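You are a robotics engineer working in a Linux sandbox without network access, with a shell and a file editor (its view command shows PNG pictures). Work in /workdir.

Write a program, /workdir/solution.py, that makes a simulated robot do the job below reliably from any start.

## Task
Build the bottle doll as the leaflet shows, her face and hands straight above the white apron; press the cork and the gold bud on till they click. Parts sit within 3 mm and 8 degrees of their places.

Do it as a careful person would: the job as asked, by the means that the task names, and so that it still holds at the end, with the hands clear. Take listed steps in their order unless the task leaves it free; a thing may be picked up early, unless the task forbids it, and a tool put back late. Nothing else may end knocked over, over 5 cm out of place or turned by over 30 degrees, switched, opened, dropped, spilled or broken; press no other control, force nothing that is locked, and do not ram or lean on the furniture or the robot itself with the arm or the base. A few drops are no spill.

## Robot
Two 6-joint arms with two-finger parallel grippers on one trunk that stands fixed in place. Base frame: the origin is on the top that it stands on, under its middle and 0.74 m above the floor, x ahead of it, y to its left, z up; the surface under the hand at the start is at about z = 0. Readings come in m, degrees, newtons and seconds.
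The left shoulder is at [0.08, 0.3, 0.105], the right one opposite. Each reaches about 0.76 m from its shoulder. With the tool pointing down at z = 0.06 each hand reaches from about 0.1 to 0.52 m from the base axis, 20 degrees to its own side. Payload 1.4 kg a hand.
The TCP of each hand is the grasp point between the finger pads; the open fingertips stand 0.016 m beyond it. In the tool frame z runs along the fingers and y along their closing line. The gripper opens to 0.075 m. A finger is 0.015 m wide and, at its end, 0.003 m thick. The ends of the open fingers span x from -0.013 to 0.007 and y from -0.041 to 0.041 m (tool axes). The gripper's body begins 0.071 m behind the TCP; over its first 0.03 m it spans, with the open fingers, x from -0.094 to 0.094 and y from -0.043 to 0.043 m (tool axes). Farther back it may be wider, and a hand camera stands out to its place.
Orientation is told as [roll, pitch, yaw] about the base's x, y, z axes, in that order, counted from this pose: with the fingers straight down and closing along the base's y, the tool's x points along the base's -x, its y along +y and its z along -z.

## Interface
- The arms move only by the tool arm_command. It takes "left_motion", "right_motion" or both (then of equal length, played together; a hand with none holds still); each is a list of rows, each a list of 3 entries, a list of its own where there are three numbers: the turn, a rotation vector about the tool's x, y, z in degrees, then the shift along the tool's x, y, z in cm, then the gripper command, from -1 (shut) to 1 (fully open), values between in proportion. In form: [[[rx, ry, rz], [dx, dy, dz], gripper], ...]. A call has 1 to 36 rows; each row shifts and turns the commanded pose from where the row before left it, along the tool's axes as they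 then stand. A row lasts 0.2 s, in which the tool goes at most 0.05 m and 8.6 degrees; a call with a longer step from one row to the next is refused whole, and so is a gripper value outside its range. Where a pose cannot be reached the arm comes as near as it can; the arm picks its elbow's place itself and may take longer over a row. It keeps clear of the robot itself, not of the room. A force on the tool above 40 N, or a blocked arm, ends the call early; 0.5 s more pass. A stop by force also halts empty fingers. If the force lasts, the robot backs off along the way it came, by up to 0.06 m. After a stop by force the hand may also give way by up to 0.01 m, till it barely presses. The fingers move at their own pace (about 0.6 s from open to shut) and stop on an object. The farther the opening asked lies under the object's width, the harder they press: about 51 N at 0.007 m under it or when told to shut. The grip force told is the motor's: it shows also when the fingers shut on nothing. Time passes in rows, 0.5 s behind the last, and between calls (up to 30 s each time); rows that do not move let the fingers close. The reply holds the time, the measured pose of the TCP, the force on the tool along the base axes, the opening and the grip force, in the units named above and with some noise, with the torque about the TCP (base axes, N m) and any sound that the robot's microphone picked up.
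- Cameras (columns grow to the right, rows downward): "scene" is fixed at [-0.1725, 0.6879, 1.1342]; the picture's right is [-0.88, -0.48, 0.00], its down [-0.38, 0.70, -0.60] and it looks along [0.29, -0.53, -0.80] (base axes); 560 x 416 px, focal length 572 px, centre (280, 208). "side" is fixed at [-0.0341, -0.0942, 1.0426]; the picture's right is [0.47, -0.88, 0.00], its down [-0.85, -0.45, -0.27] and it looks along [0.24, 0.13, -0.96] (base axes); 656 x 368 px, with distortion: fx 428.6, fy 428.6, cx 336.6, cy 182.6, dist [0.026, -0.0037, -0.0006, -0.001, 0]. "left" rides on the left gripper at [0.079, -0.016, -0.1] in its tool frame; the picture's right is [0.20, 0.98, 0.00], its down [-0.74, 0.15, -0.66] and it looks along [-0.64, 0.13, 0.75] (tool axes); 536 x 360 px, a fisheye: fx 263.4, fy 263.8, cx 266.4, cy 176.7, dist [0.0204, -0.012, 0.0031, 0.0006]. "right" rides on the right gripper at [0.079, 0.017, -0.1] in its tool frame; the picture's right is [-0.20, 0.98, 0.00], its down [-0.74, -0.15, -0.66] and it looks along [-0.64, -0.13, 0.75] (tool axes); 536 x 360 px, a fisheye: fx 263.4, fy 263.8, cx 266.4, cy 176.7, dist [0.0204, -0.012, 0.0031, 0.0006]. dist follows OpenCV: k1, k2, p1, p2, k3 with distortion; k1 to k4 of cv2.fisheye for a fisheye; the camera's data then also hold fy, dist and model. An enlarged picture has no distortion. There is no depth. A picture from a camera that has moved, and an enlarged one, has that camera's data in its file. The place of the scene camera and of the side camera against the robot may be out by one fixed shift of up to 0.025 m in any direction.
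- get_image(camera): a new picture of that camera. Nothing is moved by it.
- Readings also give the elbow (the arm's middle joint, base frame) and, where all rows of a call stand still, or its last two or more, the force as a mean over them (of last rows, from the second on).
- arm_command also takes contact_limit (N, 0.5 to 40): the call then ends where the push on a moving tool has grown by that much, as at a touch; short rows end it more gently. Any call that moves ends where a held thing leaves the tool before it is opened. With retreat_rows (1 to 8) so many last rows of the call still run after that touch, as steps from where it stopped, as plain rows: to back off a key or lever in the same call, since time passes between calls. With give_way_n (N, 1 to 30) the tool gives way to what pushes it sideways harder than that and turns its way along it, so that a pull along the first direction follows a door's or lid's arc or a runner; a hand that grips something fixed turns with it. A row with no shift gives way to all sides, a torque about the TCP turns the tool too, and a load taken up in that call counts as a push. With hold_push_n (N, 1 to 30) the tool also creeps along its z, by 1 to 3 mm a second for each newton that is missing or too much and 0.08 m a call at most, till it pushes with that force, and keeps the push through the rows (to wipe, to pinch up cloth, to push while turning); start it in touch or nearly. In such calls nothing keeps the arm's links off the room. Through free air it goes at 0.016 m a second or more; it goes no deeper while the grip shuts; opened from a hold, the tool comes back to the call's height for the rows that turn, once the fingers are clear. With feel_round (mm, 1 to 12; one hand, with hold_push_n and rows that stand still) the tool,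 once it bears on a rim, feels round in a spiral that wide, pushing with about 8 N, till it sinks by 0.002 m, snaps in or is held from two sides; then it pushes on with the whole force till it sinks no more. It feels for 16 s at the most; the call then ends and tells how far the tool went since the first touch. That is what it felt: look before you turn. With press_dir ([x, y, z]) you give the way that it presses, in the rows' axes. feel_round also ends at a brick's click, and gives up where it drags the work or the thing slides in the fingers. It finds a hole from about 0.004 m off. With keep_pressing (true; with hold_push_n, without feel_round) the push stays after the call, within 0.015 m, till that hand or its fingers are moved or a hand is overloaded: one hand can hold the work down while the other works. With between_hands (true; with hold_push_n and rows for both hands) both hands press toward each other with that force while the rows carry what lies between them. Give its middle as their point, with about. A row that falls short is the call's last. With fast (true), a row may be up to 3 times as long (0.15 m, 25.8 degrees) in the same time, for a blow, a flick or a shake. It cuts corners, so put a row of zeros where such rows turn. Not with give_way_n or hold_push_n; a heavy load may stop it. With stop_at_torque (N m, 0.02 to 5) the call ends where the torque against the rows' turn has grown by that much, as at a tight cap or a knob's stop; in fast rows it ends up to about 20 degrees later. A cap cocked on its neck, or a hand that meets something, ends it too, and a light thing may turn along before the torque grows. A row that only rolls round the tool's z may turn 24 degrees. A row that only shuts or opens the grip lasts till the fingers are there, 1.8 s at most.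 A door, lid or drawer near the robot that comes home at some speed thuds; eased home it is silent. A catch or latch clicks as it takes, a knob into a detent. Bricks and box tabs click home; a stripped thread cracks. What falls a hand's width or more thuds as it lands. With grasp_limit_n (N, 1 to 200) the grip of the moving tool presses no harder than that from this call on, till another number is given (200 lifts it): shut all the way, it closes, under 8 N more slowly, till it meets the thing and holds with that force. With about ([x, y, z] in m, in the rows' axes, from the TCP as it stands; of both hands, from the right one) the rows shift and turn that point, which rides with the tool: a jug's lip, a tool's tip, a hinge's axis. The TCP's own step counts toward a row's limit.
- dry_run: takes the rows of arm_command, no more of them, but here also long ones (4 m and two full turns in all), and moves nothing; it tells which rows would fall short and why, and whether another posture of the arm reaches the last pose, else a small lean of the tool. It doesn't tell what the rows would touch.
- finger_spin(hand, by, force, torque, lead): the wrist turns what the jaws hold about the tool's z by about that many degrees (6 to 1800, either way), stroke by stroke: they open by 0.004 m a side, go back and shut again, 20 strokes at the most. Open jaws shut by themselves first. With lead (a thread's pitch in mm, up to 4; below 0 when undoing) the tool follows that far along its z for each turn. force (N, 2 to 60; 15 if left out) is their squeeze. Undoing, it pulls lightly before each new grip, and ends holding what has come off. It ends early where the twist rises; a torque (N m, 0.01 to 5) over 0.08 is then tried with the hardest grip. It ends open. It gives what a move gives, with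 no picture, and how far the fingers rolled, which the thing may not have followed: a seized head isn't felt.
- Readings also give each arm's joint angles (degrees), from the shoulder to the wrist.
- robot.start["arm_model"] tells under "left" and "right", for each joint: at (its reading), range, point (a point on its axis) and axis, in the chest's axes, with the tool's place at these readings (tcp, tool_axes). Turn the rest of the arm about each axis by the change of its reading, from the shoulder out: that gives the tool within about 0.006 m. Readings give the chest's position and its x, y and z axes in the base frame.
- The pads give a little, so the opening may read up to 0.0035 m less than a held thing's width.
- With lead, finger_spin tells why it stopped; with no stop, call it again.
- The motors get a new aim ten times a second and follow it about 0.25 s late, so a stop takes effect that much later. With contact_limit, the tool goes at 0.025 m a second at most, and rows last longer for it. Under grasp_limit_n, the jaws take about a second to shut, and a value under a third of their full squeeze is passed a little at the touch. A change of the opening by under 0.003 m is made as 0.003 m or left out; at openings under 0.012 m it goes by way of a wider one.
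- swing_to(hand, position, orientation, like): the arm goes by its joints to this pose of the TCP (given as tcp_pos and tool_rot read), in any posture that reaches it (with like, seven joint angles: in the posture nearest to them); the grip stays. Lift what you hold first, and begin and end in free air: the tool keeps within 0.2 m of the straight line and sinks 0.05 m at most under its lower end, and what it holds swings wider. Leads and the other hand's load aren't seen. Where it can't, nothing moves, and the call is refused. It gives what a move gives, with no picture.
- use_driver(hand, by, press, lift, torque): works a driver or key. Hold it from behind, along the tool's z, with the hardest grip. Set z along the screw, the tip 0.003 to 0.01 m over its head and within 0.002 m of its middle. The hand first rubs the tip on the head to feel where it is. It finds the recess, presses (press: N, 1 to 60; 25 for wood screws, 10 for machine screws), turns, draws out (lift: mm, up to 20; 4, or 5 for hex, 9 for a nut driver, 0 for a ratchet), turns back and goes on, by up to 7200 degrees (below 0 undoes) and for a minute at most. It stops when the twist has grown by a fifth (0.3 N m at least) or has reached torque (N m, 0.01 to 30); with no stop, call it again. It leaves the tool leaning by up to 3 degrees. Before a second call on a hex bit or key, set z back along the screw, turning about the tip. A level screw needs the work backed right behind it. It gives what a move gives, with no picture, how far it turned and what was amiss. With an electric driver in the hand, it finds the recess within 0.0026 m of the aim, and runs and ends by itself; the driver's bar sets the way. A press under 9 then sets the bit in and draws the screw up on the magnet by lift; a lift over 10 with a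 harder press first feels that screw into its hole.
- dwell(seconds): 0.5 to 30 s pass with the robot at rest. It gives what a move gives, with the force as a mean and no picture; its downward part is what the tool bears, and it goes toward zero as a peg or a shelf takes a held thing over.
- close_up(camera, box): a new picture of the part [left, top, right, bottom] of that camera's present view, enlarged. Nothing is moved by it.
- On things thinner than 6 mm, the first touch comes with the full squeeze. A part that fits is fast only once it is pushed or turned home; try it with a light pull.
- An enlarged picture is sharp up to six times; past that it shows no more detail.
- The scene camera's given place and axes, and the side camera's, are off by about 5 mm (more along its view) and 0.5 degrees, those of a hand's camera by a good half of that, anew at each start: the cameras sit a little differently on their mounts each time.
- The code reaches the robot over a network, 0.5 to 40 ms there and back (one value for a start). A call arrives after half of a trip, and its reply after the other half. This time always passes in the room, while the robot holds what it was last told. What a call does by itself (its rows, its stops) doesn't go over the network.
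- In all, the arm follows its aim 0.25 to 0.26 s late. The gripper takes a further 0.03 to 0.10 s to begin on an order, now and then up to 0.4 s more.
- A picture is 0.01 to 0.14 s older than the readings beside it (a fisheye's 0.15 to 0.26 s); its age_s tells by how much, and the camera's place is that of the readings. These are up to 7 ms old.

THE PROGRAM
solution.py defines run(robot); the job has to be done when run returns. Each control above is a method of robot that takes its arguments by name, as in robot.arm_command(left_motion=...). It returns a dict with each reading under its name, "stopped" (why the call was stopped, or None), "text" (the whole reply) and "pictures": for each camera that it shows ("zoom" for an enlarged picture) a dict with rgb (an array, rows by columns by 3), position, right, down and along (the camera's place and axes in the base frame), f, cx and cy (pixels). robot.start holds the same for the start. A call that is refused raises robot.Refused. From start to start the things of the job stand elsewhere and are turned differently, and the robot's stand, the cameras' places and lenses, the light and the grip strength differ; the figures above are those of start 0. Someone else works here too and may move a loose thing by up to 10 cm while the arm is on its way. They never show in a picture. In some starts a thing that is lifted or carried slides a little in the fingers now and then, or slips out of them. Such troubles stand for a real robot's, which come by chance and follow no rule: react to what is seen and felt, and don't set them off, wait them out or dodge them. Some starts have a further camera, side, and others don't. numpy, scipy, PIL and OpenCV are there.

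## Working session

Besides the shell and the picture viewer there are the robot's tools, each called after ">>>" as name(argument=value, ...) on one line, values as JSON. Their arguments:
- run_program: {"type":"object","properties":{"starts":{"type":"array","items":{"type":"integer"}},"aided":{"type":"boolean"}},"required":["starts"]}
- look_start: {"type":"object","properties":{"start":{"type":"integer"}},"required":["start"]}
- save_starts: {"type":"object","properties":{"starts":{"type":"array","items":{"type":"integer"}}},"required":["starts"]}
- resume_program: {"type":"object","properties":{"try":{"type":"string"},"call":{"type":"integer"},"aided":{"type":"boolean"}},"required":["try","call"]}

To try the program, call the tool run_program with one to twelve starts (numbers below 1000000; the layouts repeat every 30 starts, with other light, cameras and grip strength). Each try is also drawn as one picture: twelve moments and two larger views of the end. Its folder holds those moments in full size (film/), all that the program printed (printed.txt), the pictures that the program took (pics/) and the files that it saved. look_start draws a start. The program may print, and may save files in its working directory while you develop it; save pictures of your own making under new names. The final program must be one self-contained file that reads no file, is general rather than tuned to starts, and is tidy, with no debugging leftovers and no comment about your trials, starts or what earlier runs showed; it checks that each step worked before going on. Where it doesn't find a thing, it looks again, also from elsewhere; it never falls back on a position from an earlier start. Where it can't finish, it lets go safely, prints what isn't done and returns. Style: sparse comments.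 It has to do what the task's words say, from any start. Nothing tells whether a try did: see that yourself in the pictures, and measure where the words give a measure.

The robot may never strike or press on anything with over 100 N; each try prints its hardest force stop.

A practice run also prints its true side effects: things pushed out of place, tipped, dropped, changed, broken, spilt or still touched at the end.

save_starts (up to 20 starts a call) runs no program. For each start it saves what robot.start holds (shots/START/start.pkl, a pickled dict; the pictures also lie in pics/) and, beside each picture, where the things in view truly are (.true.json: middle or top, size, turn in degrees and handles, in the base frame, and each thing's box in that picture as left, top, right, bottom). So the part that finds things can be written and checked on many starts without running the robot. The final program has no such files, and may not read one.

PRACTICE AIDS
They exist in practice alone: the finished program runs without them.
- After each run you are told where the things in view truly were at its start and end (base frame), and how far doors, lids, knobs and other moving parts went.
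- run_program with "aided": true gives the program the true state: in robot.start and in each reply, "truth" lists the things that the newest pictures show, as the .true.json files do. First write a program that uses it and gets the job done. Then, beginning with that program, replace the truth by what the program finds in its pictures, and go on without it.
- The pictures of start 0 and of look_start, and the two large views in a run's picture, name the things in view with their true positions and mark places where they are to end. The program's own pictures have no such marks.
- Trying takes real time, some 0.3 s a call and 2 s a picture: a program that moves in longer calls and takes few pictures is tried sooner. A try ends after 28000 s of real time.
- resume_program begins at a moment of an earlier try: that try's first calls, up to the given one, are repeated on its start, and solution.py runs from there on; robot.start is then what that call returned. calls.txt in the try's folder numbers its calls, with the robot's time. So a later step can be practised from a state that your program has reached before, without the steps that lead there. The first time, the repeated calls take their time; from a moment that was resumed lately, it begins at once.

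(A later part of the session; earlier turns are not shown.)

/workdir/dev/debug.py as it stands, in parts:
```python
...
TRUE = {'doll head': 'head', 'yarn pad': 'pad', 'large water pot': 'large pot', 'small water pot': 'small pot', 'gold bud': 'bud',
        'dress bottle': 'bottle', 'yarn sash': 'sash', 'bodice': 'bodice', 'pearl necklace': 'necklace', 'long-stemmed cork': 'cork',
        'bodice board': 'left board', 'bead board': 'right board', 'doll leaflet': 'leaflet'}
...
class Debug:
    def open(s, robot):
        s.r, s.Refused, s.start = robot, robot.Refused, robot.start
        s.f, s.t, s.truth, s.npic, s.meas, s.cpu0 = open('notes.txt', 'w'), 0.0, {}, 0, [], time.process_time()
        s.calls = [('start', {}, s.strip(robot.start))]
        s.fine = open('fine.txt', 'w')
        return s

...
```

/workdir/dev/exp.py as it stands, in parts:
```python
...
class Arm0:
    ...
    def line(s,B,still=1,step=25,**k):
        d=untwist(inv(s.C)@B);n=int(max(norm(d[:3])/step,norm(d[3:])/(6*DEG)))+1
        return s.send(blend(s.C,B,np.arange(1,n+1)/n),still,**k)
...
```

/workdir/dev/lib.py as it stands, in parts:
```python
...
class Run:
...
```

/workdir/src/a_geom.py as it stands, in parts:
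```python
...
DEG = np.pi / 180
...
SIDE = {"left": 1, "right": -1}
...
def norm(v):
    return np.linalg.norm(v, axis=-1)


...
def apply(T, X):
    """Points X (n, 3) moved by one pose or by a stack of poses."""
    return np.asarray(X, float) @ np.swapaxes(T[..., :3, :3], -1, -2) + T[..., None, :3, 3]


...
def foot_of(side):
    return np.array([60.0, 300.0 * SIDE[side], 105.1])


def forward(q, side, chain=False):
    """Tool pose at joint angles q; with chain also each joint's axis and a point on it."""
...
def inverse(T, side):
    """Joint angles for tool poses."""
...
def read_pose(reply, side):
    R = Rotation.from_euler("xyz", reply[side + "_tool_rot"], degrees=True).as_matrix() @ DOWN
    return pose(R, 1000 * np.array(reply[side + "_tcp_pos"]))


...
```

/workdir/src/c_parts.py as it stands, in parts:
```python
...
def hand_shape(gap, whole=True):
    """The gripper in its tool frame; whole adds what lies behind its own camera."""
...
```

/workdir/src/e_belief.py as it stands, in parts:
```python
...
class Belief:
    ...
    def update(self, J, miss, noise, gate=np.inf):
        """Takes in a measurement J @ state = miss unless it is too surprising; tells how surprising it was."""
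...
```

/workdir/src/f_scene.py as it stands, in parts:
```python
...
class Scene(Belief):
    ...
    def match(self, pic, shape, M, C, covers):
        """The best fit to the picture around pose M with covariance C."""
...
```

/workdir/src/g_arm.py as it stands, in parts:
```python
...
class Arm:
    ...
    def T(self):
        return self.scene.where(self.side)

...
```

View /tmp/a.png

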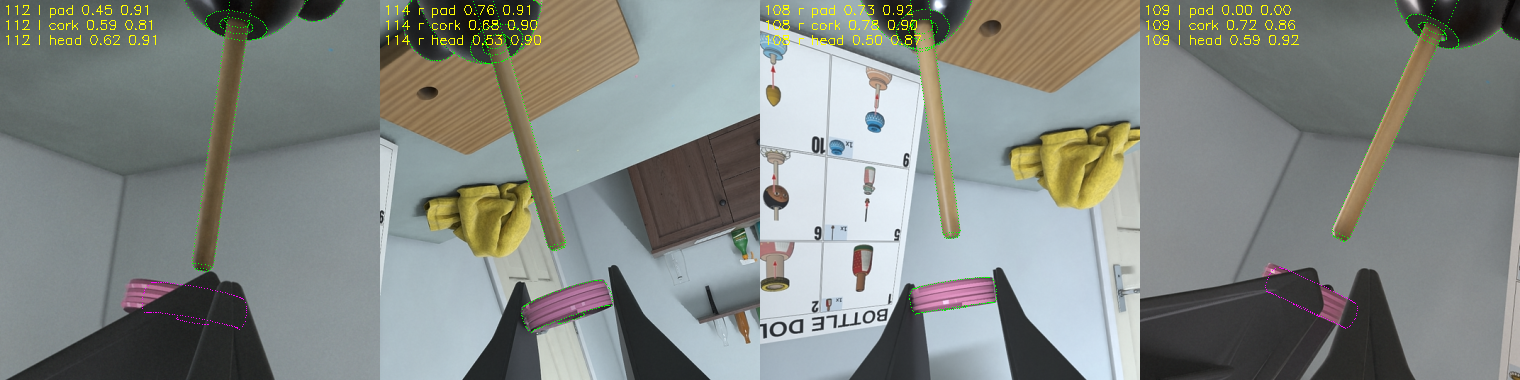

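```bash
cd /workdir && cat > dev/lean.py <<'EOF'
# true offset of the topmost part from the bottle's axis after each seating
exec(open('/workdir/dev/lib.py').read())
import re
for d in sorted(glob.glob('runs/'+sys.argv[1]+'*')):
    if not os.path.exists(d+'/log.pkl'): continue
    r=Run(d);ev=[(int(m[1]),m[2]) for l in open(d+'/notes.txt') if (m:=re.match(r'\[(\d+) .*\] sits (cork|head|pad|large pot|small pot|bud)',l))]
    s=d[-3:];seen=set()
    for c,n in ev:
        tr={}
        for k in r.calls[:c+1]: tr.update({TRUE[t['name']]:t for t in k[2].get('truth',[]) if t['name'] in TRUE})
        if n in seen and n!='bud' or n=='head': continue
        seen.add(n);v=(np.array(tr[n]['centre'])-tr['bottle']['centre'])*1000
        s+=f" {n[:5]} {v[0]:.0f},{v[1]:.0f},{v[2]+65:.0f} t{tr['cork']['tilt']}"
    print(s)
EOF
python3 dev/lean.py 014; grep -A13 "aligned bud" runs/014_start62/fine.txt | grep -v " see " | cut -c1-170 | head -16; grep -A16 "aligned cork" runs/014_start62/fine.txt | grep -v " see " | cut -c1-170 | head -18
```

```text
t60 cork 14,-6,181 t9
t61 cork 0,1,178 t1 pad -1,0,176 t1 large -1,1,194 t1 small -1,2,219 t1 bud -1,3,242 t1 bud -9,-3,242 t4
t62 cork -1,2,180 t2 pad 0,0,176 t0 large 1,0,194 t0 small 1,0,219 t0 bud 1,-1,242 t0 bud 1,-1,242 t0 bud 1,-1,242 t0 bud 1,5,242 t3
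t63 cork 0,1,178 t1 pad -1,0,176 t1 large -1,0,194 t0 small 0,1,219 t0 bud 1,-1,242 t0 bud 1,-1,242 t0 bud -2,-7,242 t4
t68 cork 1,0,178 t1 pad 1,0,176 t0 large 1,0,194 t1 small 2,1,219 t1 bud 1,1,242 t1 bud 1,0,242 t0
t70 cork 1,0,178 t0 pad -1,-1,176 t1 large -1,-1,194 t1 small -1,-1,219 t1 bud 1,-3,242 t1
t71 cork -1,-1,178 t1 pad -1,0,176 t0 large 0,0,194 t0 small 0,0,219 t0 bud 0,0,242 t0 bud -4,-3,242 t3
t73 cork -1,0,178 t1 pad 0,-2,176 t1 large 1,-1,194 t0 small 1,-1,219 t0 bud 2,1,242 t1
t75 cork 0,0,178 t0 pad 0,1,176 t0 large -1,1,194 t0 small 0,1,219 t0 bud 0,1,242 t1 bud 5,-3,242 t3 bud 5,-4,242 t3 bud 4,-3,242 t2 bud 4,-4,242 t2 bud 4,-6,242 t3
t76 cork 0,1,178 t1
t78 cork -1,1,178 t1 pad -1,-1,176 t1 large -1,0,194 t1 small -1,1,219 t1 bud 1,0,242 t0 bud 1,0,242 t0 bud 1,1,242 t1
t84 cork 1,0,178 t1 pad 0,-1,176 t1 large 1,1,194 t1 small 2,1,219 t1 bud 0,1,242 t0
[641 960s c186] aligned bud watched True [  0.3  -0.2 241.7] lag [-0.4  1.4 -0.7] off[ 2.  -0.7 -0.3] tilt 0.2/2 | off[3.3 0.8 0.2] tilt 0.2/0 dyaw -0.2
[642 961s c186] lower 238.5 0.8 [-0.1 -0. ] lag [ 0.1  0.9 -1.7] [0.6, 0.3, 0.1]
[643 962s c186] lower 235.5 -1.2 [0. 0.] lag [ 0.2  0.8 -0.7] [0.7, -0.2, 0.7]
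[644 964s c186] press 1.5 [ 2.1  3.1  1.1 -0. ] lag [0.7 1.8 2.2] [0.3, 0.7, 1.1] False 15.4
[645 965s c186] press 3.0 [ 3.3  2.5  1.5 -0. ] lag [0.1 1.3 0.6] [-0.1, 0.9, 1.9] False 15.4
[646 966s c186] press 6.0 [ 3.4  1.4  2.  -0. ] lag [-0.6  0.   1.1] [-1.0, -0.3, 4.2] False 15.4
[647 968s c186] press 9.0 [ 3.7  0.2  2.3 -0. ] lag [-0.4  0.3  1.2] [-1.3, 0.4, 7.2] False 15.4
[648 969s c186]   reply: None [('heard', 'snap')]
[648 969s c186] press 12.0 [ 4.2 -1.3  2.8 -0. ] lag [0.1 0.1 1.5] [0.8, 0.9, 11.2] True 15.4
[649 970s c186] seated bud [ 2.8  0.1  2.5 -0. ] True | off[3.3 0.8 0.2] tilt 0.2/0 dyaw -0.2
[254 404s c99] aligned cork watched True [ -0.3  -0.  145.9] lag [-1.1 -3.7  0.9] off[ 3.  -2.1  0.2] tilt 0.2/2 | off[ 2.  -1.4  0.1] tilt 0.1/0 dyaw -0.0
[255 404s c99] lower 142.9 1.7 [-0.1  0.8] lag [-1.5 -3.3 -0.8] [0.6, -0.1, 0.6]
[256 406s c99] lower 139.9 0.2 [ 0.1 -0.4] lag [-1.1 -3.5 -1. ] [0.7, 0.0, 2.6]
[257 407s c99] lower 139.0 1.2 [ 0.1 -0.4] lag [-0.7 -3.7 -2.1] [0.4, -1.1, 3.3]
[258 408s c99] press 1.5 [0.7 9.7 0.1 0. ] lag [-0.8 -1.   0.5] [-0.7, 0.3, 1.1] False 4.8
[259 409s c99] press 3.0 [0.7 8.8 0.2 0. ] lag [-0.2 -0.4  0.8] [1.2, -0.7, 4.0] False 4.8
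[260 411s c99] press 6.0 [1.4 7.1 0.3 0. ] lag [ 0.4 -0.4  1.7] [0.2, -0.1, 5.4] False 4.8
[261 412s c99] press 9.0 [1.8 4.2 0.5 0. ] lag [0.1 0.1 3. ] [-0.1, 0.1, 6.8] False 4.8
[262 413s c99] press 12.0 [2.5 2.3 0.6 0. ] lag [ 0.3 -0.8  1.9] [-1.1, -0.5, 10.8] False 4.8
[263 415s c99] press 15.0 [3.8 1.6 0.7 0. ] lag [ 1.  -0.7  0.7] [1.0, -1.0, 14.8] False 4.8
[264 416s c99] press 18.0 [4.3 0.7 1.  0. ] lag [ 0.1 -0.5  0.9] [0.4, -0.2, 16.8] False 4.8
[265 417s c99] press 21.0 [ 6.  -1.9  1.1  0. ] lag [ 1.1 -0.8  2.7] [0.0, 0.0, 19.2] False 4.8
[266 419s c99] press 24.0 [ 6.6 -6.2  1.5  0. ] lag [0.  0.  4.3] [-0.5, 0.0, 21.1] False 4.8
[267 420s c99] press 27.0 [ 6.7 -8.1  1.7  0. ] lag [0.1 0.  1.9] [-0.4, -1.5, 24.8] False 4.8
[268 422s c99] press 30.0 [ 7.1 -8.8  1.7  0. ] lag [ 0.3 -0.2  0.7] [-1.1, -0.9, 28.1] False 4.8
[269 423s c99] press 33.0 [ 7.8 -9.7  1.9  0. ] lag [ 0.4 -0.3  1. ] [0.3, -0.2, 29.6] False 4.8
[274 430s c99] seated cork [2.1 1.3 2.6 0. ] False | off[ 3.  -2.4  0.1] tilt 0.1/1 dyaw -0.0
```

```bash
cd /workdir && cat > dev/series.py <<'EOF'
# series.py run from to names : truth relative to the bottle, call by call
exec(open('/workdir/dev/lib.py').read())
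r=Run('runs/'+sys.argv[1]);a,b=int(sys.argv[2]),int(sys.argv[3]);tr={};last=None
notes={}
for l in open(r.dir+'/fine.txt'):
    w=l.split()
    if w[0][1:].isdigit() and 'see' not in w[3:4]: notes[int(w[0][1:])]=' '.join(w[3:6])
for i,c in enumerate(r.calls[:b+1]):
    now={TRUE[t['name']]:t for t in c[2].get('truth',[]) if t['name'] in TRUE};tr.update(now)
    if i<a: continue
    B=np.array(tr['bottle']['centre'])*1000;s=f"B {B[0]:.0f},{B[1]:.0f} t{tr['bottle']['tilt']}"
    for n in sys.argv[4:]:
        v=np.array(tr[n]['centre'])*1000-B;s+=f" | {n} {v[0]:.0f},{v[1]:.0f},{v[2]+65:.0f} t{tr[n]['tilt']}"+'?'*(n not in now)
    if s!=last or i in notes: print(i,s,notes.get(i,''))
    last=s
EOF
grep -n "aligned bud\|seated bud\|sits bud" runs/014_start62/notes.txt | cut -c1-120; python3 dev/series.py 014_start62 641 800 cork bud | head -90
```

```text
107:[641 960s c186] aligned bud watched True [  0.3  -0.2 241.7] lag [-0.4  1.4 -0.7] off[ 2.  -0.7 -0.3] tilt 0.2/2 | o
109:[649 970s c186] seated bud [ 2.8  0.1  2.5 -0. ] True | off[3.3 0.8 0.2] tilt 0.2/0 dyaw -0.2
110:[665 989s c192] sits bud [ 4.   3.9 19.8  0. ] off[ 2.2 -0.3  1.4] tilt 20.0/0 | off[ 2.6 -0.1  0.2] tilt 0.3/0 dyaw
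112:[673 1009s c200] sits bud [ 1.9  1.8 10.   0. ] off[ 1.6 -1.1 -0.2] tilt 10.2/0 | off[ 2.5 -0.1  0.2] tilt 0.3/0 dya
114:[682 1029s c207] sits bud [1.6 2.3 7.9 0. ] off[2.5 1.6 0.4] tilt 7.6/0 | off[2.4 0.  0.2] tilt 0.3/0 dyaw -0.4
117:[715 1080s c213] seated bud [8.7 0.9 5.  0. ] False | off[3.5 0.  0.2] tilt 0.3/0 dyaw 3.6
118:[724 1091s c215] sits bud [0.6 1.5 0.8 0. ] off[-0.5 -4.3 -0.2] tilt 0.9/3 | off[1.4 0.6 0.3] tilt 0.2/0 dyaw 1.1
641 B 308,4 t0 | cork 1,0,178 t0 | bud 1,1,253 t2 aligned bud watched
642 B 308,4 t0 | cork 1,0,178 t0 | bud 1,1,251 t2 lower 238.5 0.8
643 B 308,4 t0 | cork 1,0,178 t0 | bud 1,1,245 t3 lower 235.5 -1.2
644 B 308,4 t0 | cork 0,0,178 t0 | bud 0,0,243 t3 press 1.5 [
645 B 308,4 t0 | cork 0,-1,178 t1 | bud 0,-2,243 t3 press 3.0 [
646 B 308,4 t0 | cork 0,-1,178 t1 | bud 0,-1,243 t4 press 6.0 [
647 B 308,4 t0 | cork 0,-1,178 t1 | bud 0,-1,242 t4 press 9.0 [
648 B 308,4 t0 | cork 0,-1,178 t1 | bud 1,-1,242 t4 press 12.0 [
649 B 308,4 t0 | cork 0,-1,178 t1 | bud 1,-1,242 t4 seated bud [
650 B 308,4 t0 | cork 1,-1,178 t1 | bud 1,0,242 t4 
651 B 308,4 t0 | cork 0,-1,178 t1 | bud 1,-1,242 t4 
652 B 308,4 t0 | cork 0,-1,178 t0 | bud 1,-1,242 t0 
665 B 308,4 t0 | cork 0,-1,178 t0 | bud 1,-1,242 t0 sits bud [
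670 B 308,4 t0 | cork 0,-1,178 t0 | bud 1,-1,242 t0 SETBACK the bud
673 B 308,4 t0 | cork 0,-1,178 t0 | bud 1,-1,242 t0 sits bud [
678 B 308,4 t0 | cork 0,-1,178 t0 | bud 1,-1,242 t0 SETBACK the bud
682 B 308,4 t0 | cork 0,-1,178 t0 | bud 1,-1,242 t0 sits bud [1.6
693 B 308,4 t0 | cork 0,-1,178 t0 | bud 1,-1,242 t0 grasp bud left
694 B 308,4 t0 | cork 0,-1,178 t1 | bud 1,-2,242 t1 gap 15.7
696 B 308,4 t0 | cork 0,2,179 t2 | bud 1,3,242 t2 
697 B 307,4 t0 | cork 1,1,178 t2 | bud 2,3,242 t3 
698 B 307,4 t0 | cork 1,1,178 t2 | bud 2,3,242 t2 
699 B 307,4 t0 | cork 1,2,179 t2 | bud 2,4,242 t2 press 1.5 [4.1
700 B 307,4 t0 | cork 1,2,179 t2 | bud 2,4,242 t2 press 3.0 [4.7
701 B 307,4 t0 | cork 1,3,179 t2 | bud 2,5,242 t3 press 6.0 [5.
702 B 307,4 t0 | cork 1,2,178 t3 | bud 2,5,242 t3 press 9.0 [
703 B 307,4 t0 | cork 1,3,178 t3 | bud 1,6,242 t3 press 12.0 [
704 B 307,4 t0 | cork 1,3,178 t3 | bud 1,6,242 t3 press 15.0 [
705 B 307,4 t0 | cork 1,3,178 t3 | bud 1,7,242 t4 press 18.0 [
706 B 307,4 t0 | cork 0,3,178 t3 | bud 1,7,242 t4 press 21.0 [
707 B 307,4 t0 | cork 0,3,178 t4 | bud 0,8,242 t4 press 24.0 [
708 B 307,4 t0 | cork 0,4,178 t4 | bud 0,8,242 t4 press 27.0 [
709 B 307,4 t0 | cork 0,4,178 t4 | bud 0,8,242 t4 press 30.0 [
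710 B 307,4 t0 | cork 1,4,178 t4 | bud 1,8,242 t4 press 33.0 [
711 B 307,4 t0 | cork 1,4,178 t4 | bud 2,8,242 t4 
713 B 307,4 t0 | cork 2,3,178 t4 | bud 3,7,242 t4 
714 B 307,4 t0 | cork 2,4,179 t4 | bud 3,8,242 t4 
715 B 307,4 t0 | cork 2,4,179 t4 | bud 3,9,242 t5 seated bud [8.7
716 B 307,4 t0 | cork 2,5,179 t4 | bud 3,9,242 t5 
717 B 307,5 t1 | cork 2,4,179 t4 | bud 3,9,242 t5 
718 B 307,4 t0 | cork 1,3,179 t3 | bud 1,5,242 t3 
724 B 307,4 t0 | cork 1,3,179 t3 | bud 1,5,242 t3 DONE bud
727 B 307,4 t0 | cork 1,3,179 t3 | bud 1,5,242 t3 DONE head
731 B 307,4 t0 | cork 1,3,179 t3 | bud 1,5,242 t3 DONE bodice
733 B 307,4 t0 | cork 1,3,179 t3 | bud 1,5,242 t3 end; pictures 192
```

```bash
cd /workdir && python3 dev/series.py 014_start62 254 282 cork; for s in 61 70; do a=$(grep "aligned cork" runs/014_start$s/notes.txt | tail -1 | tr -d '[' | cut -d' ' -f1); python3 dev/series.py 014_start$s $a $((a+20)) cork; grep -A12 "aligned cork" runs/014_start$s/fine.txt | grep "press\|seated" | cut -c1-100; done; sed -n '/^def pushing/,/^def /p' src/a_geom.py
```

```text
254 B 309,4 t0 | cork -1,1,194 t2 aligned cork watched
255 B 309,4 t0 | cork -1,1,193 t2 lower 142.9 1.7
256 B 309,4 t0 | cork -2,1,188 t2 lower 139.9 0.2
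257 B 309,4 t0 | cork -2,1,188 t2 lower 139.0 1.2
258 B 309,4 t0 | cork -2,1,188 t2 press 1.5 [0.7
259 B 309,4 t0 | cork -2,1,188 t2 press 3.0 [0.7
260 B 309,4 t0 | cork -2,1,187 t2 press 6.0 [1.4
261 B 309,4 t0 | cork -2,1,184 t2 press 9.0 [1.8
262 B 309,4 t0 | cork -2,2,183 t2 press 12.0 [2.5
263 B 309,4 t0 | cork -2,2,183 t3 press 15.0 [3.8
264 B 309,4 t0 | cork -2,2,183 t3 press 18.0 [4.3
265 B 309,4 t0 | cork -2,2,182 t3 press 21.0 [
266 B 309,4 t0 | cork -2,2,182 t3 press 24.0 [
267 B 309,4 t0 | cork -2,3,181 t3 press 27.0 [
268 B 309,4 t0 | cork -2,3,180 t3 press 30.0 [
269 B 309,4 t0 | cork -2,3,180 t3 press 33.0 [
272 B 308,4 t0 | cork -1,4,180 t4 
274 B 308,5 t1 | cork -2,3,180 t4 seated cork [2.1
275 B 308,5 t1 | cork -2,4,180 t4 
277 B 309,4 t0 | cork -1,2,180 t2 
250 B 298,36 t0 | cork -1,1,193 t2 aligned cork watched
251 B 298,36 t0 | cork -1,1,192 t2 lower 141.4 2.0
252 B 298,36 t0 | cork -1,1,189 t2 lower 139.0 1.3
253 B 298,36 t0 | cork -1,1,189 t2 press 1.5 [0.4
254 B 298,36 t0 | cork -1,1,188 t2 press 3.0 [0.6
255 B 298,36 t0 | cork -1,1,187 t2 press 6.0 [1.
256 B 298,36 t0 | cork -1,1,184 t1 press 9.0 [1.1
257 B 298,36 t0 | cork -1,1,183 t1 press 12.0 [1.3
258 B 298,36 t0 | cork -1,1,182 t1 press 15.0 [1.6
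259 B 298,36 t0 | cork 0,1,178 t1 press 18.0 [
261 B 298,36 t0 | cork 0,1,178 t1 seated cork [
[253 391s c93] press 1.5 [0.4 9.8 0.1 0. ] lag [ 0.  -0.3  0.5] [-0.8, 1.5, 1.1] False 4.8
[254 392s c93] press 3.0 [0.6 9.1 0.1 0. ] lag [-0.2 -0.3  0.7] [0.3, 0.4, 3.8] False 4.8
[255 394s c93] press 6.0 [1.  7.8 0.4 0. ] lag [ 0.  -0.2  1.2] [0.8, -0.6, 6.1] False 4.8
[256 395s c93] press 9.0 [1.1 4.3 0.8 0. ] lag [-0.2  0.2  3.5] [-1.8, 0.2, 6.7] False 4.8
[257 396s c93] press 12.0 [1.3 3.  0.9 0. ] lag [0.3 0.2 1.2] [0.4, -0.3, 13.6] False 4.8
[258 398s c93] press 15.0 [1.6 1.6 0.9 0. ] lag [ 0.3 -0.1  1.4] [0.5, 0.0, 15.5] False 4.8
[259 399s c93] press 18.0 [ 2.7 -2.5  1.6  0. ] lag [-0.3 -0.8  4. ] [0.2, -1.6, 17.4] True 4.8
[261 402s c93] seated cork [ 0.6 -1.   1.   0. ] True | off[ 2.3  0.6 -0.2] tilt 0.3/0 dyaw -0.1
243 B 305,0 t0 | cork 0,1,193 t1 aligned cork watched
244 B 305,0 t0 | cork 0,0,192 t1 lower 141.8 1.4
245 B 305,0 t0 | cork -1,1,189 t2 lower 139.0 1.1
246 B 305,0 t0 | cork -1,1,189 t1 press 1.5 [0.9
247 B 305,0 t0 | cork -1,1,188 t1 press 3.0 [1.1
248 B 305,0 t0 | cork 0,1,187 t1 press 6.0 [1.9
249 B 305,0 t0 | cork 0,1,184 t1 press 9.0 [2.2
250 B 305,0 t0 | cork 0,1,183 t1 press 12.0 [3.2
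251 B 305,0 t0 | cork 0,1,182 t1 press 15.0 [4.2
252 B 305,0 t0 | cork 1,0,178 t0 press 18.0 [
253 B 305,0 t0 | cork 1,0,178 t1 
254 B 305,0 t0 | cork 1,0,178 t1 seated cork [
257 B 305,0 t0 | cork 1,0,178 t0 
[246 381s c93] press 1.5 [0.9 9.5 0.1 0. ] lag [-0.4 -0.4  0.7] [-0.6, 0.7, 0.3] False 4.7
[247 382s c93] press 3.0 [1.1 8.8 0.2 0. ] lag [-0.2 -0.1  0.7] [1.0, -1.2, 2.6] False 4.7
[248 384s c93] press 6.0 [1.9 6.9 0.5 0. ] lag [ 0.2 -0.3  2. ] [0.5, -1.1, 6.2] False 4.7
[249 385s c93] press 9.0 [2.2 3.4 0.9 0. ] lag [0.4 0.3 3.7] [-0.1, 0.8, 5.0] False 4.7
[250 386s c93] press 12.0 [3.2 1.7 1.3 0. ] lag [ 0.  -0.7  1.7] [1.2, -1.8, 11.9] False 4.7
[251 388s c93] press 15.0 [4.2 0.3 1.9 0. ] lag [ 0.5 -0.1  1.6] [-0.4, 0.4, 13.0] False 4.7
[252 389s c93] press 18.0 [ 4.7 -4.2  2.7  0. ] lag [-0.2  0.4  4.8] [-0.4, -1.9, 16.0] True 4.7
[254 392s c93] seated cork [ 1.7 -1.7  2.2  0. ] True | off[ 3.6 -0.6 -0.1] tilt 0.2/0 dyaw 0.7
def pushing(q, side, force):
    """The joint angles to ask for so that the soft joints stay at q and the tool exerts the force."""
    T, axes, points = forward(q, side, True)
    return q + np.sum(np.cross(axes, T[..., None, :3, 3] - points) * np.asarray(force)[..., None, :], -1) / STIFFNESS


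def read_pose(reply, side):
```

```bash
cd /workdir && for s in 68 75 84; do echo == $s; sed -n '/seated bud/,$p' runs/014_start$s/notes.txt | cut -c1-210 | head -24; done
```

```text
== 68
[601 870s c173] seated bud [ 3.3 -0.3  1.4 -0. ] True | off[2.2 0.4 0. ] tilt 0.1/0 dyaw -0.0
[614 886s c177] sits bud [ 0.4  2.   0.8 -0. ] off[ 1.5 -0.1  0. ] tilt 0.7/1 | off[1.8 0.4 0. ] tilt 0.1/0 dyaw -0.2
[623 908s c185] grasp bud right open 39 off[ 0.2 -1.9  0.5] tilt 9.8/1 miss [0.5 0.6 0.2] lag [0.6 0.6 3.3] lean 55
[624 909s c185] gap 15.8
[647 937s c186] seated bud [ 1.3  0.6  1.8 -0. ] False | off[0.8 0.5 0. ] tilt 0.1/0 dyaw -0.2
[657 949s c188] sits bud [ 0.8  3.2  3.9 -0. ] off[1.1 0.9 1.2] tilt 4.0/0 | off[1.6 0.4 0. ] tilt 0.1/0 dyaw -0.9
[664 965s c194] grasp bud right open 39 off[2.5 2.1 1.2] tilt 5.5/0 miss [-0.5  0.1  0.3] lag [1.  0.4 0.8] lean 42
[665 967s c194] gap 16.1
[680 985s c195]   reply: stopped in row 4 (right hand): the arm was blocked; the commanded pose is now the measured one [('stopped in row 4 (right hand)', 'the arm was blocked; the commanded pose is now the mea
[680 985s c195] SETBACK the right arm stopped: stopped in row 4 (right hand): the arm was blocked; the commanded pose is now the measured one
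[686 992s c197] SETBACK the cork isn't seen under the bud
[692 1004s c199] SETBACK the bottle isn't where it was
[744 1174s c284] GIVE UP the bottle can't be found
[746 1185s c284]   reply: stopped in row 11 (right hand): the arm was blocked; the commanded pose is now the measured one [('stopped in row 11 (right hand)', 'the arm was blocked; the commanded pose is now the 
[746 1185s c284] SETBACK the right arm stopped: stopped in row 11 (right hand): the arm was blocked; the commanded pose is now the measured one
[748 1189s c285]   reply: stopped in row 11 (right hand): the arm was blocked; the commanded pose is now the measured one [('stopped in row 11 (right hand)', 'the arm was blocked; the commanded pose is now the 
[748 1189s c285] SETBACK the right arm stopped: stopped in row 11 (right hand): the arm was blocked; the commanded pose is now the measured one
[750 1193s c285]   reply: stopped in row 11 (right hand): the arm was blocked; the commanded pose is now the measured one [('stopped in row 11 (right hand)', 'the arm was blocked; the commanded pose is now the 
[750 1193s c285] SETBACK the right arm stopped: stopped in row 11 (right hand): the arm was blocked; the commanded pose is now the measured one
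[752 1197s c285]   reply: stopped in row 11 (right hand): the arm was blocked; the commanded pose is now the measured one [('stopped in row 11 (right hand)', 'the arm was blocked; the commanded pose is now the 
[752 1197s c285] SETBACK the right arm stopped: stopped in row 11 (right hand): the arm was blocked; the commanded pose is now the measured one
[752 1197s c285] end; pictures 184
== 75
[557 848s c175] seated bud [ 1.   0.1  1.4 -0. ] True | off[0.2 0.6 0.1] tilt 0.3/0 dyaw 0.6
[573 867s c182] sits bud [0.4 2.9 8.8 0. ] off[-1.3 -1.5  0.9] tilt 9.0/1 | off[0.3 1.  0.1] tilt 0.3/0 dyaw 0.8
[583 888s c187] grasp bud left open 39 off[-2.2  0.9  0.9] tilt 10.0/1 miss [-0.1  0.2  0.1] lag [0.3 1.9 4.3] lean 47
[584 889s c187] gap 15.1
[587 893s c188] SETBACK a move was refused: row 1 steps farther than a row can; nothing moved
[591 898s c188]   reply: None [('left hand out of reach, approached as far as the arm can', 'row 3 (row 3: joint 4 at its end (1 is at the shoulder); short by 0.004 m and 0.0 degrees)')]
[591 898s c188] SETBACK the left arm stopped: left hand out of reach, approached as far as the arm can
[594 900s c190] sits bud [5.1 1.  2.6 0. ] off[ 0.1  0.7 -1. ] tilt 2.6/3 | off[ 1.1 -0.1  0.1] tilt 0.3/0 dyaw 0.6
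[606 920s c193] grasp bud left open 39 off[-0.8  0.9 -0.5] tilt 7.3/3 miss [-0.4 -0.4 -0.1] lag [ 0.6 -0.1 -1.2] lean 45
[607 921s c193] gap 15.3
[612 927s c194] seated bud [7.4 3.6 1.8 0. ] False | off[1.2 0.1 0.1] tilt 0.3/0 dyaw 0.6
[617 933s c194]   reply: None [('left hand out of reach, approached as far as the arm can', 'row 3 (row 3: joint 4 at its end (1 is at the shoulder); short by 0.005 m and 0.0 degrees)')]
[617 933s c194] SETBACK the left arm stopped: left hand out of reach, approached as far as the arm can
[620 936s c196] sits bud [5.6 1.7 3.5 0. ] off[ 0.7  0.4 -0.2] tilt 3.8/3 | off[1.2 0.1 0.1] tilt 0.3/0 dyaw 0.6
[628 953s c201] grasp bud left open 39 off[-1.8  1.4  0.6] tilt 9.7/3 miss [ 0.8  0.1 -0. ] lag [0.5 0.9 0.1] lean 47
[629 954s c201] gap 15.1
[650 980s c202] seated bud [7.6 1.  2.4 0. ] False | off[1.2 0.1 0.1] tilt 0.4/0 dyaw 0.6
[659 992s c203] sits bud [2.  2.3 5.7 0. ] off[-1.3 -0.5  0.2] tilt 6.1/2 | off[ 1.5 -0.4  0.1] tilt 0.5/0 dyaw 0.2
[666 1006s c207] grasp bud left open 39 off[-2.2  0.4  0.5] tilt 8.0/2 miss [-0.4  0.1  0.2] lag [-0.4  0.3 -0.1] lean 45
[667 1007s c207] gap 15.3
[688 1034s c208] seated bud [0.6 2.  2.7 0. ] False | off[ 4.8 -2.9  0. ] tilt 0.5/0 dyaw 0.2
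[697 1045s c210] sits bud [1.5 2.2 6.5 0. ] off[-0.3 -0.1  0.2] tilt 6.9/2 | off[ 2.8 -1.2  0. ] tilt 0.6/0 dyaw -0.1
[706 1061s c214] grasp bud left open 39 off[-2.3  1.1  0.5] tilt 9.6/2 miss [-0.2 -0.3 -0. ] lag [ 0.5  0.2 -1.2] lean 47
[707 1062s c214] gap 15.1
== 84
[648 941s c173] seated bud [ 1.7  0.5  1.9 -0. ] True | off[ 0.9  2.1 -0.1] tilt 0.3/0 dyaw 0.5
[661 956s c177] sits bud [ 0.4  2.2  1.5 -0. ] off[0.5 0.9 0.1] tilt 1.4/0 | off[ 0.4  2.1 -0.1] tilt 0.2/0 dyaw 0.0
[668 974s c183] grasp bud left open 39 off[-1.9  2.7  0.7] tilt 10.3/0 miss [0.3 0.2 0.6] lag [-0.4 -0.1  0.5] lean 48
[669 975s c183] gap 15.5
[682 991s c183]   reply: stopped in row 4 (left hand): the arm was blocked; the commanded pose is now the measured one [('stopped in row 4 (left hand)', 'the arm was blocked; the commanded pose is now the measu
[682 991s c183] SETBACK the left arm stopped: stopped in row 4 (left hand): the arm was blocked; the commanded pose is now the measured one
[685 998s c184]   reply: None [('heard', 'pop')]
[695 1010s c184] SETBACK the bud isn't as it was
[695 1010s c186] plan bud left 3.05
[704 1022s c187] grasp bud left open 39 off[-10.3   0.6   5.9] tilt 14.0/101 miss [ 0.6 -0.5  0.3] lag [ 2.2 -0.6  2.2] lean 51
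[705 1023s c187] gap 16.0
[708 1027s c187] held bud [  2.   -0.8  -0.2  -3.5 -16.7   2.6] off[-10.4   0.9   5.3] tilt 30.5/103
[718 1042s c188]   reply: None [('left hand out of reach, approached as far as the arm can', 'row 3 (row 3: joint 4 at its end (1 is at the shoulder); short by 0.006 m and 0.0 degrees)')]
[718 1042s c188] SETBACK the left arm stopped: left hand out of reach, approached as far as the arm can
[718 1042s c194] plan bud left 2.81
[723 1055s c196] SETBACK the bud isn't as it was
[723 1055s c196] plan bud left 4.18
[728 1064s c198] SETBACK the bud isn't as it was
[728 1064s c199] plan bud left 3.68
[736 1074s c200] grasp bud left open 39 off[-2.4 -0.   3.8] tilt 100.1/101 miss [-0.6 -0.6  0.4] lag [ 0.9 -1.1  1.6] lean 33
[737 1076s c200] gap 15.8
[740 1079s c200] held bud [-0.3 -0.2 -0.2  0.1 -0.   0.1] off[-1.9 -0.4  3.4] tilt 100.3/101
[742 1082s c202] SETBACK the bottle isn't where it was
[742 1082s c202] GIVE UP the bud won't go into place
```

```bash
cd /workdir && grep -H "SETBACK\|reply" runs/014_start{60,61,62,63,70,71,73,76,78}/notes.txt | grep -v "sticks\|snap" | sed 's/runs.014_start//; s/.notes.txt//' | cut -c1-230; sed -n '/^def slack_of/,/^def /p;/^def foot_of/,/^def /p;/^def forward/,/^def /p' src/a_geom.py; grep -n "LIMITS\|STIFFNESS =" src/a_geom.py
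```

```text
60:[316 488s c106] SETBACK the cork isn't as it was
60:[353 564s c127] SETBACK the cork isn't as it was
60:[358 576s c130] SETBACK the cork isn't as it was
60:[372 600s c134] SETBACK the bottle isn't where it was
60:[435 775s c200]   reply: None [('right hand out of reach, approached as far as the arm can', "row 2 (row 2: the arm would meet the robot's body; short by 0.004 m and 1.0 degrees)")]
60:[435 775s c200] SETBACK the right arm stopped: right hand out of reach, approached as far as the arm can
60:[437 777s c200]   reply: None [('right hand out of reach, approached as far as the arm can', "row 1 (row 1: the arm would meet the robot's body; short by 0.007 m and 1.0 degrees)")]
60:[437 777s c200] SETBACK the right arm stopped: right hand out of reach, approached as far as the arm can
60:[439 779s c200]   reply: None [('right hand out of reach, approached as far as the arm can', "row 1 (row 1: the arm would meet the robot's body; short by 0.008 m and 1.0 degrees)")]
60:[439 779s c200] SETBACK the right arm stopped: right hand out of reach, approached as far as the arm can
60:[441 781s c200]   reply: None [('right hand out of reach, approached as far as the arm can', "row 1 (row 1: the arm would meet the robot's body; short by 0.009 m and 1.0 degrees)")]
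60:[441 781s c200] SETBACK the right arm stopped: right hand out of reach, approached as far as the arm can
61:[300 463s c105] SETBACK the head isn't as it was
61:[344 533s c112]   reply: None [('right hand out of reach, approached as far as the arm can', "row 2 (row 2: the arm would meet the robot's body; short by 0.003 m and 0.0 degrees)")]
61:[344 533s c112] SETBACK the right arm stopped: right hand out of reach, approached as far as the arm can
61:[347 539s c113]   reply: None [('right hand out of reach, approached as far as the arm can', "row 2 (row 2: the arm would meet the robot's body; short by 0.006 m and 5.0 degrees)")]
61:[347 539s c113] SETBACK the right arm stopped: right hand out of reach, approached as far as the arm can
61:[403 620s c123]   reply: None [('right hand out of reach, approached as far as the arm can', "row 4 (row 4: the arm would meet the robot's body; short by 0.006 m and 0.0 degrees)")]
61:[404 621s c123] SETBACK the right arm stopped: right hand out of reach, approached as far as the arm can
61:[561 831s c153]   reply: None [('right hand out of reach, approached as far as the arm can', "row 3 (row 3: the arm would meet the robot's body; short by 0.003 m and 0.0 degrees)")]
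61:[562 833s c153] SETBACK the right arm stopped: right hand out of reach, approached as far as the arm can
61:[613 916s c169] SETBACK the grip on the bud isn't right
61:[616 923s c170]   reply: None [('right hand out of reach, approached as far as the arm can', "row 3 (row 3: the arm would meet the robot's body; short by 0.003 m and 5.0 degrees)")]
61:[616 923s c170] SETBACK the right arm stopped: right hand out of reach, approached as far as the arm can
61:[714 1066s c190]   reply: stopped in row 4 (right hand): the arm was blocked; the commanded pose is now the measured one [('stopped in row 4 (right hand)', 'the arm was blocked; the commanded pose is now the measured one')]
61:[714 1066s c190] SETBACK the right arm stopped: stopped in row 4 (right hand): the arm was blocked; the commanded pose is now the measured one
62:[86 174s c59] SETBACK the sash isn't as it was
62:[90 180s c63] SETBACK the sash isn't as it was
62:[531 787s c152] SETBACK the small pot isn't as it was
62:[597 884s c173] SETBACK the bud isn't as it was
62:[670 1006s c199] SETBACK the bud isn't as it was
62:[678 1024s c205] SETBACK the bud isn't as it was
63:[338 526s c112] SETBACK the head isn't as it was
63:[674 984s c187] SETBACK the bud isn't as it was
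71:[134 245s c77] SETBACK the bodice isn't as it was
76:[130 238s c70] SETBACK the bodice isn't as it was
76:[220 373s c112] SETBACK the left arm finds no free way
76:[282 476s c128]   reply: stopped in row 7 (left hand): the held thing left the tool; the commanded pose is now the measured one [('stopped in row 7 (left hand)', 'the held thing left the tool; the commanded pose is now the meas
76:[282 476s c128] SETBACK the left arm stopped: stopped in row 7 (left hand): the held thing left the tool; the commanded pose is now the measured one
76:[285 479s c129] SETBACK the bottle isn't where it was
76:[601 942s c182] SETBACK the pad isn't as it was
78:[384 566s c116]   reply: None [('right hand out of reach, approached as far as the arm can', "row 5 (row 5: the arm would meet the robot's body; short by 0.004 m and 0.0 degrees)")]
78:[385 568s c116] SETBACK the right arm stopped: right hand out of reach, approached as far as the arm can
78:[558 823s c170] SETBACK the bud isn't as it was
def foot_of(side):
    return np.array([60.0, 300.0 * SIDE[side], 105.1])


def forward(q, side, chain=False):
def forward(q, side, chain=False):
    """Tool pose at joint angles q; with chain also each joint's axis and a point on it."""
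    q = np.asarray(q, float)
    a, b, c, d, e, f = np.moveaxis(q, -1, 0)
    out = np.stack([np.cos(a), np.sin(a), 0 * a], -1)
    across = np.cross(EZ, out)

    def link(angle):
        return np.sin(angle)[..., None] * out + np.cos(angle)[..., None] * EZ

    foot = foot_of(side) + 0 * out
    shoulder = foot + 20 * out
    elbow = shoulder + UPPER_ARM * link(b)
    knuckle = elbow + FOREARM * link(b + c - FOREARM_BEND)
    wrist = knuckle + WRIST * link(b + c + d)
    z = np.cos(e)[..., None] * link(b + c + d) + np.sin(e)[..., None] * across
    x0 = link(b + c + d + np.pi / 2)
    x = np.cos(f)[..., None] * x0 + np.sin(f)[..., None] * np.cross(z, x0)
    R = np.stack([x, np.cross(z, x), z], -1)
    T = pose(R, wrist + R @ WRIST_TO_TCP)
    if not chain:
        return T
    axes = np.stack([EZ + 0 * out, across, across, across, -x0, z], -2)
    return T, axes, np.stack([foot, shoulder, elbow, knuckle, wrist, wrist], -2)


def inverse(T, side):
def slack_of(q):
    """How far each posture is from a joint limit, a stretched elbow or a wrist in line."""
    slack = np.minimum(q - JOINT_LOW, JOINT_HIGH - q).min(-1)
    return np.minimum(np.minimum(slack, q[..., 2] - FOREARM_BEND - 20 * DEG), 0.5 * (76 * DEG - np.abs(q[..., 4])))


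def pushing(q, side, force):
117:STIFFNESS = np.array([80, 80, 80, 10, 10, 10]) * 1000.0
```

```bash
cd /workdir && cat > /tmp/body.py <<'EOF'
exec(open('/workdir/dev/lib.py').read())
np.set_printoptions(precision=0)
hand=hand_shape(30)
rows=[]
for d in sorted(glob.glob('runs/01*')):
    if not os.path.exists(d+'/log.pkl'): continue
    r=Run(d)
    for i,c in enumerate(r.calls):
        if c[0]!='arm_command': continue
        side=[k[:-7] for k in c[1] if k.endswith('_motion')][0];T=read_pose(c[2],side);q=inverse(T,side)
        bad=any("robot's body" in str(v) for k,v in c[2].items() if k!='text')
        P=forward(q,side,True)[2];H=apply(T,hand_shape(round(1000*c[2][side+'_finger_gap'])).V)
        f=foot_of(side);rf=np.maximum(norm(H[:,:2]-f[:2])-68,H[:,2]-180).min()
        rows.append((d[-2:],i,side,bad,q,T,P,H,rf))
        if bad: print(d[5:],i,side,'q',q/DEG,'tcp',T[:3,3],'z',(T[:3,2]*100),'wrist',P[4],'knuck',P[3],'foot %.0f'%rf,'trunk %.0f'%norm(H[:,:2]).min(),H[norm(H[:,:2]-f[:2]).argmin()])
pickle.dump(rows,open('/tmp/rows.pkl','wb'))
EOF
python3 /tmp/body.py; grep -n "JOINT_LOW\|JOINT_HIGH =" src/a_geom.py | head -3
```

```text
013_start12 461 right q [  9. -43. 146.  52.  29. -45.] tcp [ 212. -220.   77.] z [ 29.  54. -79.] wrist [ 181. -280.  235.] knuck [ 150. -285.  302.] foot -3 trunk 246 [ 120. -326.   92.]
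013_start12 462 right q [ 10. -43. 146.  52.  29. -45.] tcp [ 212. -220.   77.] z [ 29.  54. -79.] wrist [ 182. -279.  235.] knuck [ 150. -285.  302.] foot -3 trunk 246 [ 120. -326.   92.]
013_start12 463 right q [ 10. -43. 146.  52.  29. -45.] tcp [ 212. -220.   77.] z [ 29.  54. -79.] wrist [ 181. -279.  235.] knuck [ 150. -285.  302.] foot -3 trunk 246 [ 119. -326.   92.]
013_start12 464 right q [ 10. -43. 146.  52.  29. -44.] tcp [ 213. -220.   77.] z [ 29.  54. -79.] wrist [ 182. -280.  235.] knuck [ 150. -285.  302.] foot -3 trunk 247 [ 120. -326.   92.]
013_start12 465 right q [  9. -43. 146.  52.  29. -44.] tcp [ 213. -220.   77.] z [ 29.  54. -79.] wrist [ 182. -280.  235.] knuck [ 150. -285.  302.] foot -3 trunk 247 [ 120. -326.   92.]
013_start12 466 right q [  9. -43. 146.  52.  29. -44.] tcp [ 213. -220.   77.] z [ 29.  54. -79.] wrist [ 182. -280.  235.] knuck [ 150. -285.  302.] foot -3 trunk 247 [ 119. -326.   92.]
014_start60 435 right q [ 58. -50. 154.   3.   5.   7.] tcp [192. -46. 161.] z [ 42.  86. -30.] wrist [ 134. -180.  252.] knuck [  97. -241.  274.] foot 57 trunk 151 [  68. -230.  247.]
014_start60 437 right q [ 58. -50. 154.   3.   5.   7.] tcp [192. -46. 161.] z [ 42.  86. -29.] wrist [ 133. -181.  251.] knuck [  96. -241.  273.] foot 56 trunk 151 [  68. -230.  246.]
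014_start60 439 right q [ 58. -50. 154.   3.   5.   7.] tcp [192. -46. 161.] z [ 42.  86. -29.] wrist [ 134. -181.  251.] knuck [  97. -241.  273.] foot 56 trunk 151 [  68. -231.  246.]
014_start60 441 right q [ 58. -50. 154.   3.   5.   7.] tcp [193. -46. 161.] z [ 43.  86. -29.] wrist [ 134. -181.  251.] knuck [  97. -241.  273.] foot 56 trunk 151 [  68. -230.  246.]
014_start61 344 right q [ 70. -20. 152.  14. -19.   1.] tcp [193. -90.  15.] z [ 48.  38. -79.] wrist [ 127. -119.  171.] knuck [ 112. -157.  233.] foot 27 trunk 129 [ 126. -231.   68.]
014_start61 347 right q [ 70. -20. 152.  15. -18.   1.] tcp [194. -90.  16.] z [ 48.  38. -79.] wrist [ 127. -118.  172.] knuck [ 113. -156.  234.] foot 28 trunk 129 [ 127. -231.   70.]
014_start61 403 right q [-47. -38. 151.  46.  40. -49.] tcp [ 227. -360.   54.] z [ 66.  24. -71.] wrist [ 149. -397.  203.] knuck [ 131. -377.  272.] foot -3 trunk 366 [  86. -360.   57.]
014_start61 561 right q [-60. -31. 149.  66.  38. -85.] tcp [ 175. -362.   40.] z [ 51.  35. -78.] wrist [ 122. -408.  197.] knuck [ 124. -412.  271.] foot 3 trunk 363 [ 112. -347.   97.]
014_start61 616 right q [-44. -22. 152.  60.  61. -89.] tcp [ 228. -289.   50.] z [ 55.  69. -48.] wrist [ 157. -393.  167.] knuck [ 166. -402.  240.] foot 8 trunk 346 [ 109. -358.   15.]
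014_start78 384 right q [-35. -39. 152.  46.  40. -55.] tcp [ 236. -326.   49.] z [ 59.  37. -72.] wrist [ 166. -373.  199.] knuck [ 144. -358.  268.] foot 11 trunk 343 [ 100. -368.   50.]
115:JOINT_LOW = np.array([-140, -88, 2, -88, -88, -118]) * DEG
116:JOINT_HIGH = np.array([140, 118, 175, 88, 88, 118]) * DEG
171:    slack = np.minimum(q - JOINT_LOW, JOINT_HIGH - q).min(-1)
```

```bash
cd /workdir && cat > /tmp/body2.py <<'EOF'
exec(open('/workdir/dev/lib.py').read())
np.set_printoptions(precision=0)
rows=pickle.load(open('/tmp/rows.pkl','rb'))
# all commanded rows too
cam=np.array([[79,0,-105.]])
for d,i,side,bad,q,T,P,H,rf in rows:
    if bad and i not in (462,463,464,465,466,437,439,441):
        o=np.argsort(H[:,0])[:2];print(d,i,'cam',apply(T,cam)[0],'minx',H[o].tolist().__repr__()[:0],H[o[0]],H[o[1]],'rack',apply(T,[[-90,0,-80]])[0],'elbow',P[2])
good=[r for r in rows if not r[3]]
print(len(good))
C=np.array([apply(r[5],cam)[0]*[1,SIDE[r[2]],1] for r in good]);B=np.array([apply(r[5],cam)[0]*[1,SIDE[r[2]],1] for r in rows if r[3]])
im=np.full((460,1100,3),255,np.uint8)
for pts,col,rad in ((C,(200,120,0),1),(B,(0,0,255),3)):
    for p in pts:
        if p[0]<220:
            cv2.circle(im,(int(p[1]*1.0+50),int(440-p[0]*2)),rad,col if p[2]<150 else (0,160,0) if rad==1 else (255,0,255),-1)
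            cv2.circle(im,(int(p[2]*1.4+620),int(440-p[0]*2)),rad,col,-1)
for x in range(0,220,50): cv2.line(im,(0,440-2*x),(1100,440-2*x),(200,200,200));cv2.putText(im,str(x),(0,438-2*x),0,.4,0)
for y in range(0,550,100): cv2.line(im,(50+y,0),(50+y,460),(200,200,200))
for y in range(0,350,100): cv2.line(im,(620+int(1.4*y),0),(620+int(1.4*y),460),(200,200,200))
cv2.imwrite('/tmp/a.png',im)
EOF
python3 /tmp/body2.py; ls start0/pics; python3 - <<'EOF'
import cv2,numpy as np
a=cv2.imread('/tmp/a.png');b=cv2.imread('/workdir/start0/pics/000_scene.png');b=cv2.resize(b,(int(b.shape[1]*460/b.shape[0]),460))
cv2.imwrite('/tmp/a.png',np.hstack([a,b]))
EOF
```

```text
12 461 cam [ 151. -331.  112.] minx  [ 110. -343.  117.] [ 120. -326.   92.] rack [ 224. -201.  195.] elbow [ -99. -327.  298.]
60 435 cam [ 126. -152.  118.] minx  [  68. -230.  247.] [  85. -161.  109.] rack [183. -98. 270.] elbow [ -36. -455.  275.]
61 344 cam [ 118. -191.   54.] minx  [  58. -154.  199.] [  76. -200.   53.] rack [182. -50. 128.] elbow [  36. -365.  354.]
61 347 cam [ 119. -191.   55.] minx  [  58. -153.  200.] [  77. -201.   54.] rack [182. -50. 129.] elbow [  36. -365.  354.]
61 403 cam [ 101. -390.   74.] minx  [  64. -368.   80.] [  74. -384.  234.] rack [ 239. -373.  173.] elbow [ -38. -194.  312.]
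61 561 cam [  62. -420.   74.] minx  [  22. -408.   83.] [  38. -396.   57.] rack [ 200. -365.  158.] elbow [   2. -199.  331.]
61 616 cam [ 134. -380.   32.] minx  [  82. -426.  178.] [  91. -380.   30.] rack [ 225. -323.  165.] elbow [   2. -244.  349.]
78 384 cam [ 123. -390.   69.] minx  [  81. -379.   73.] [  90. -381.  228.] rack [ 247. -326.  169.] elbow [ -60. -217.  310.]
7926
000_left.json
000_left.png
000_right.json
000_right.png
000_scene.json
000_scene.png
000_side.json
000_side.png
```

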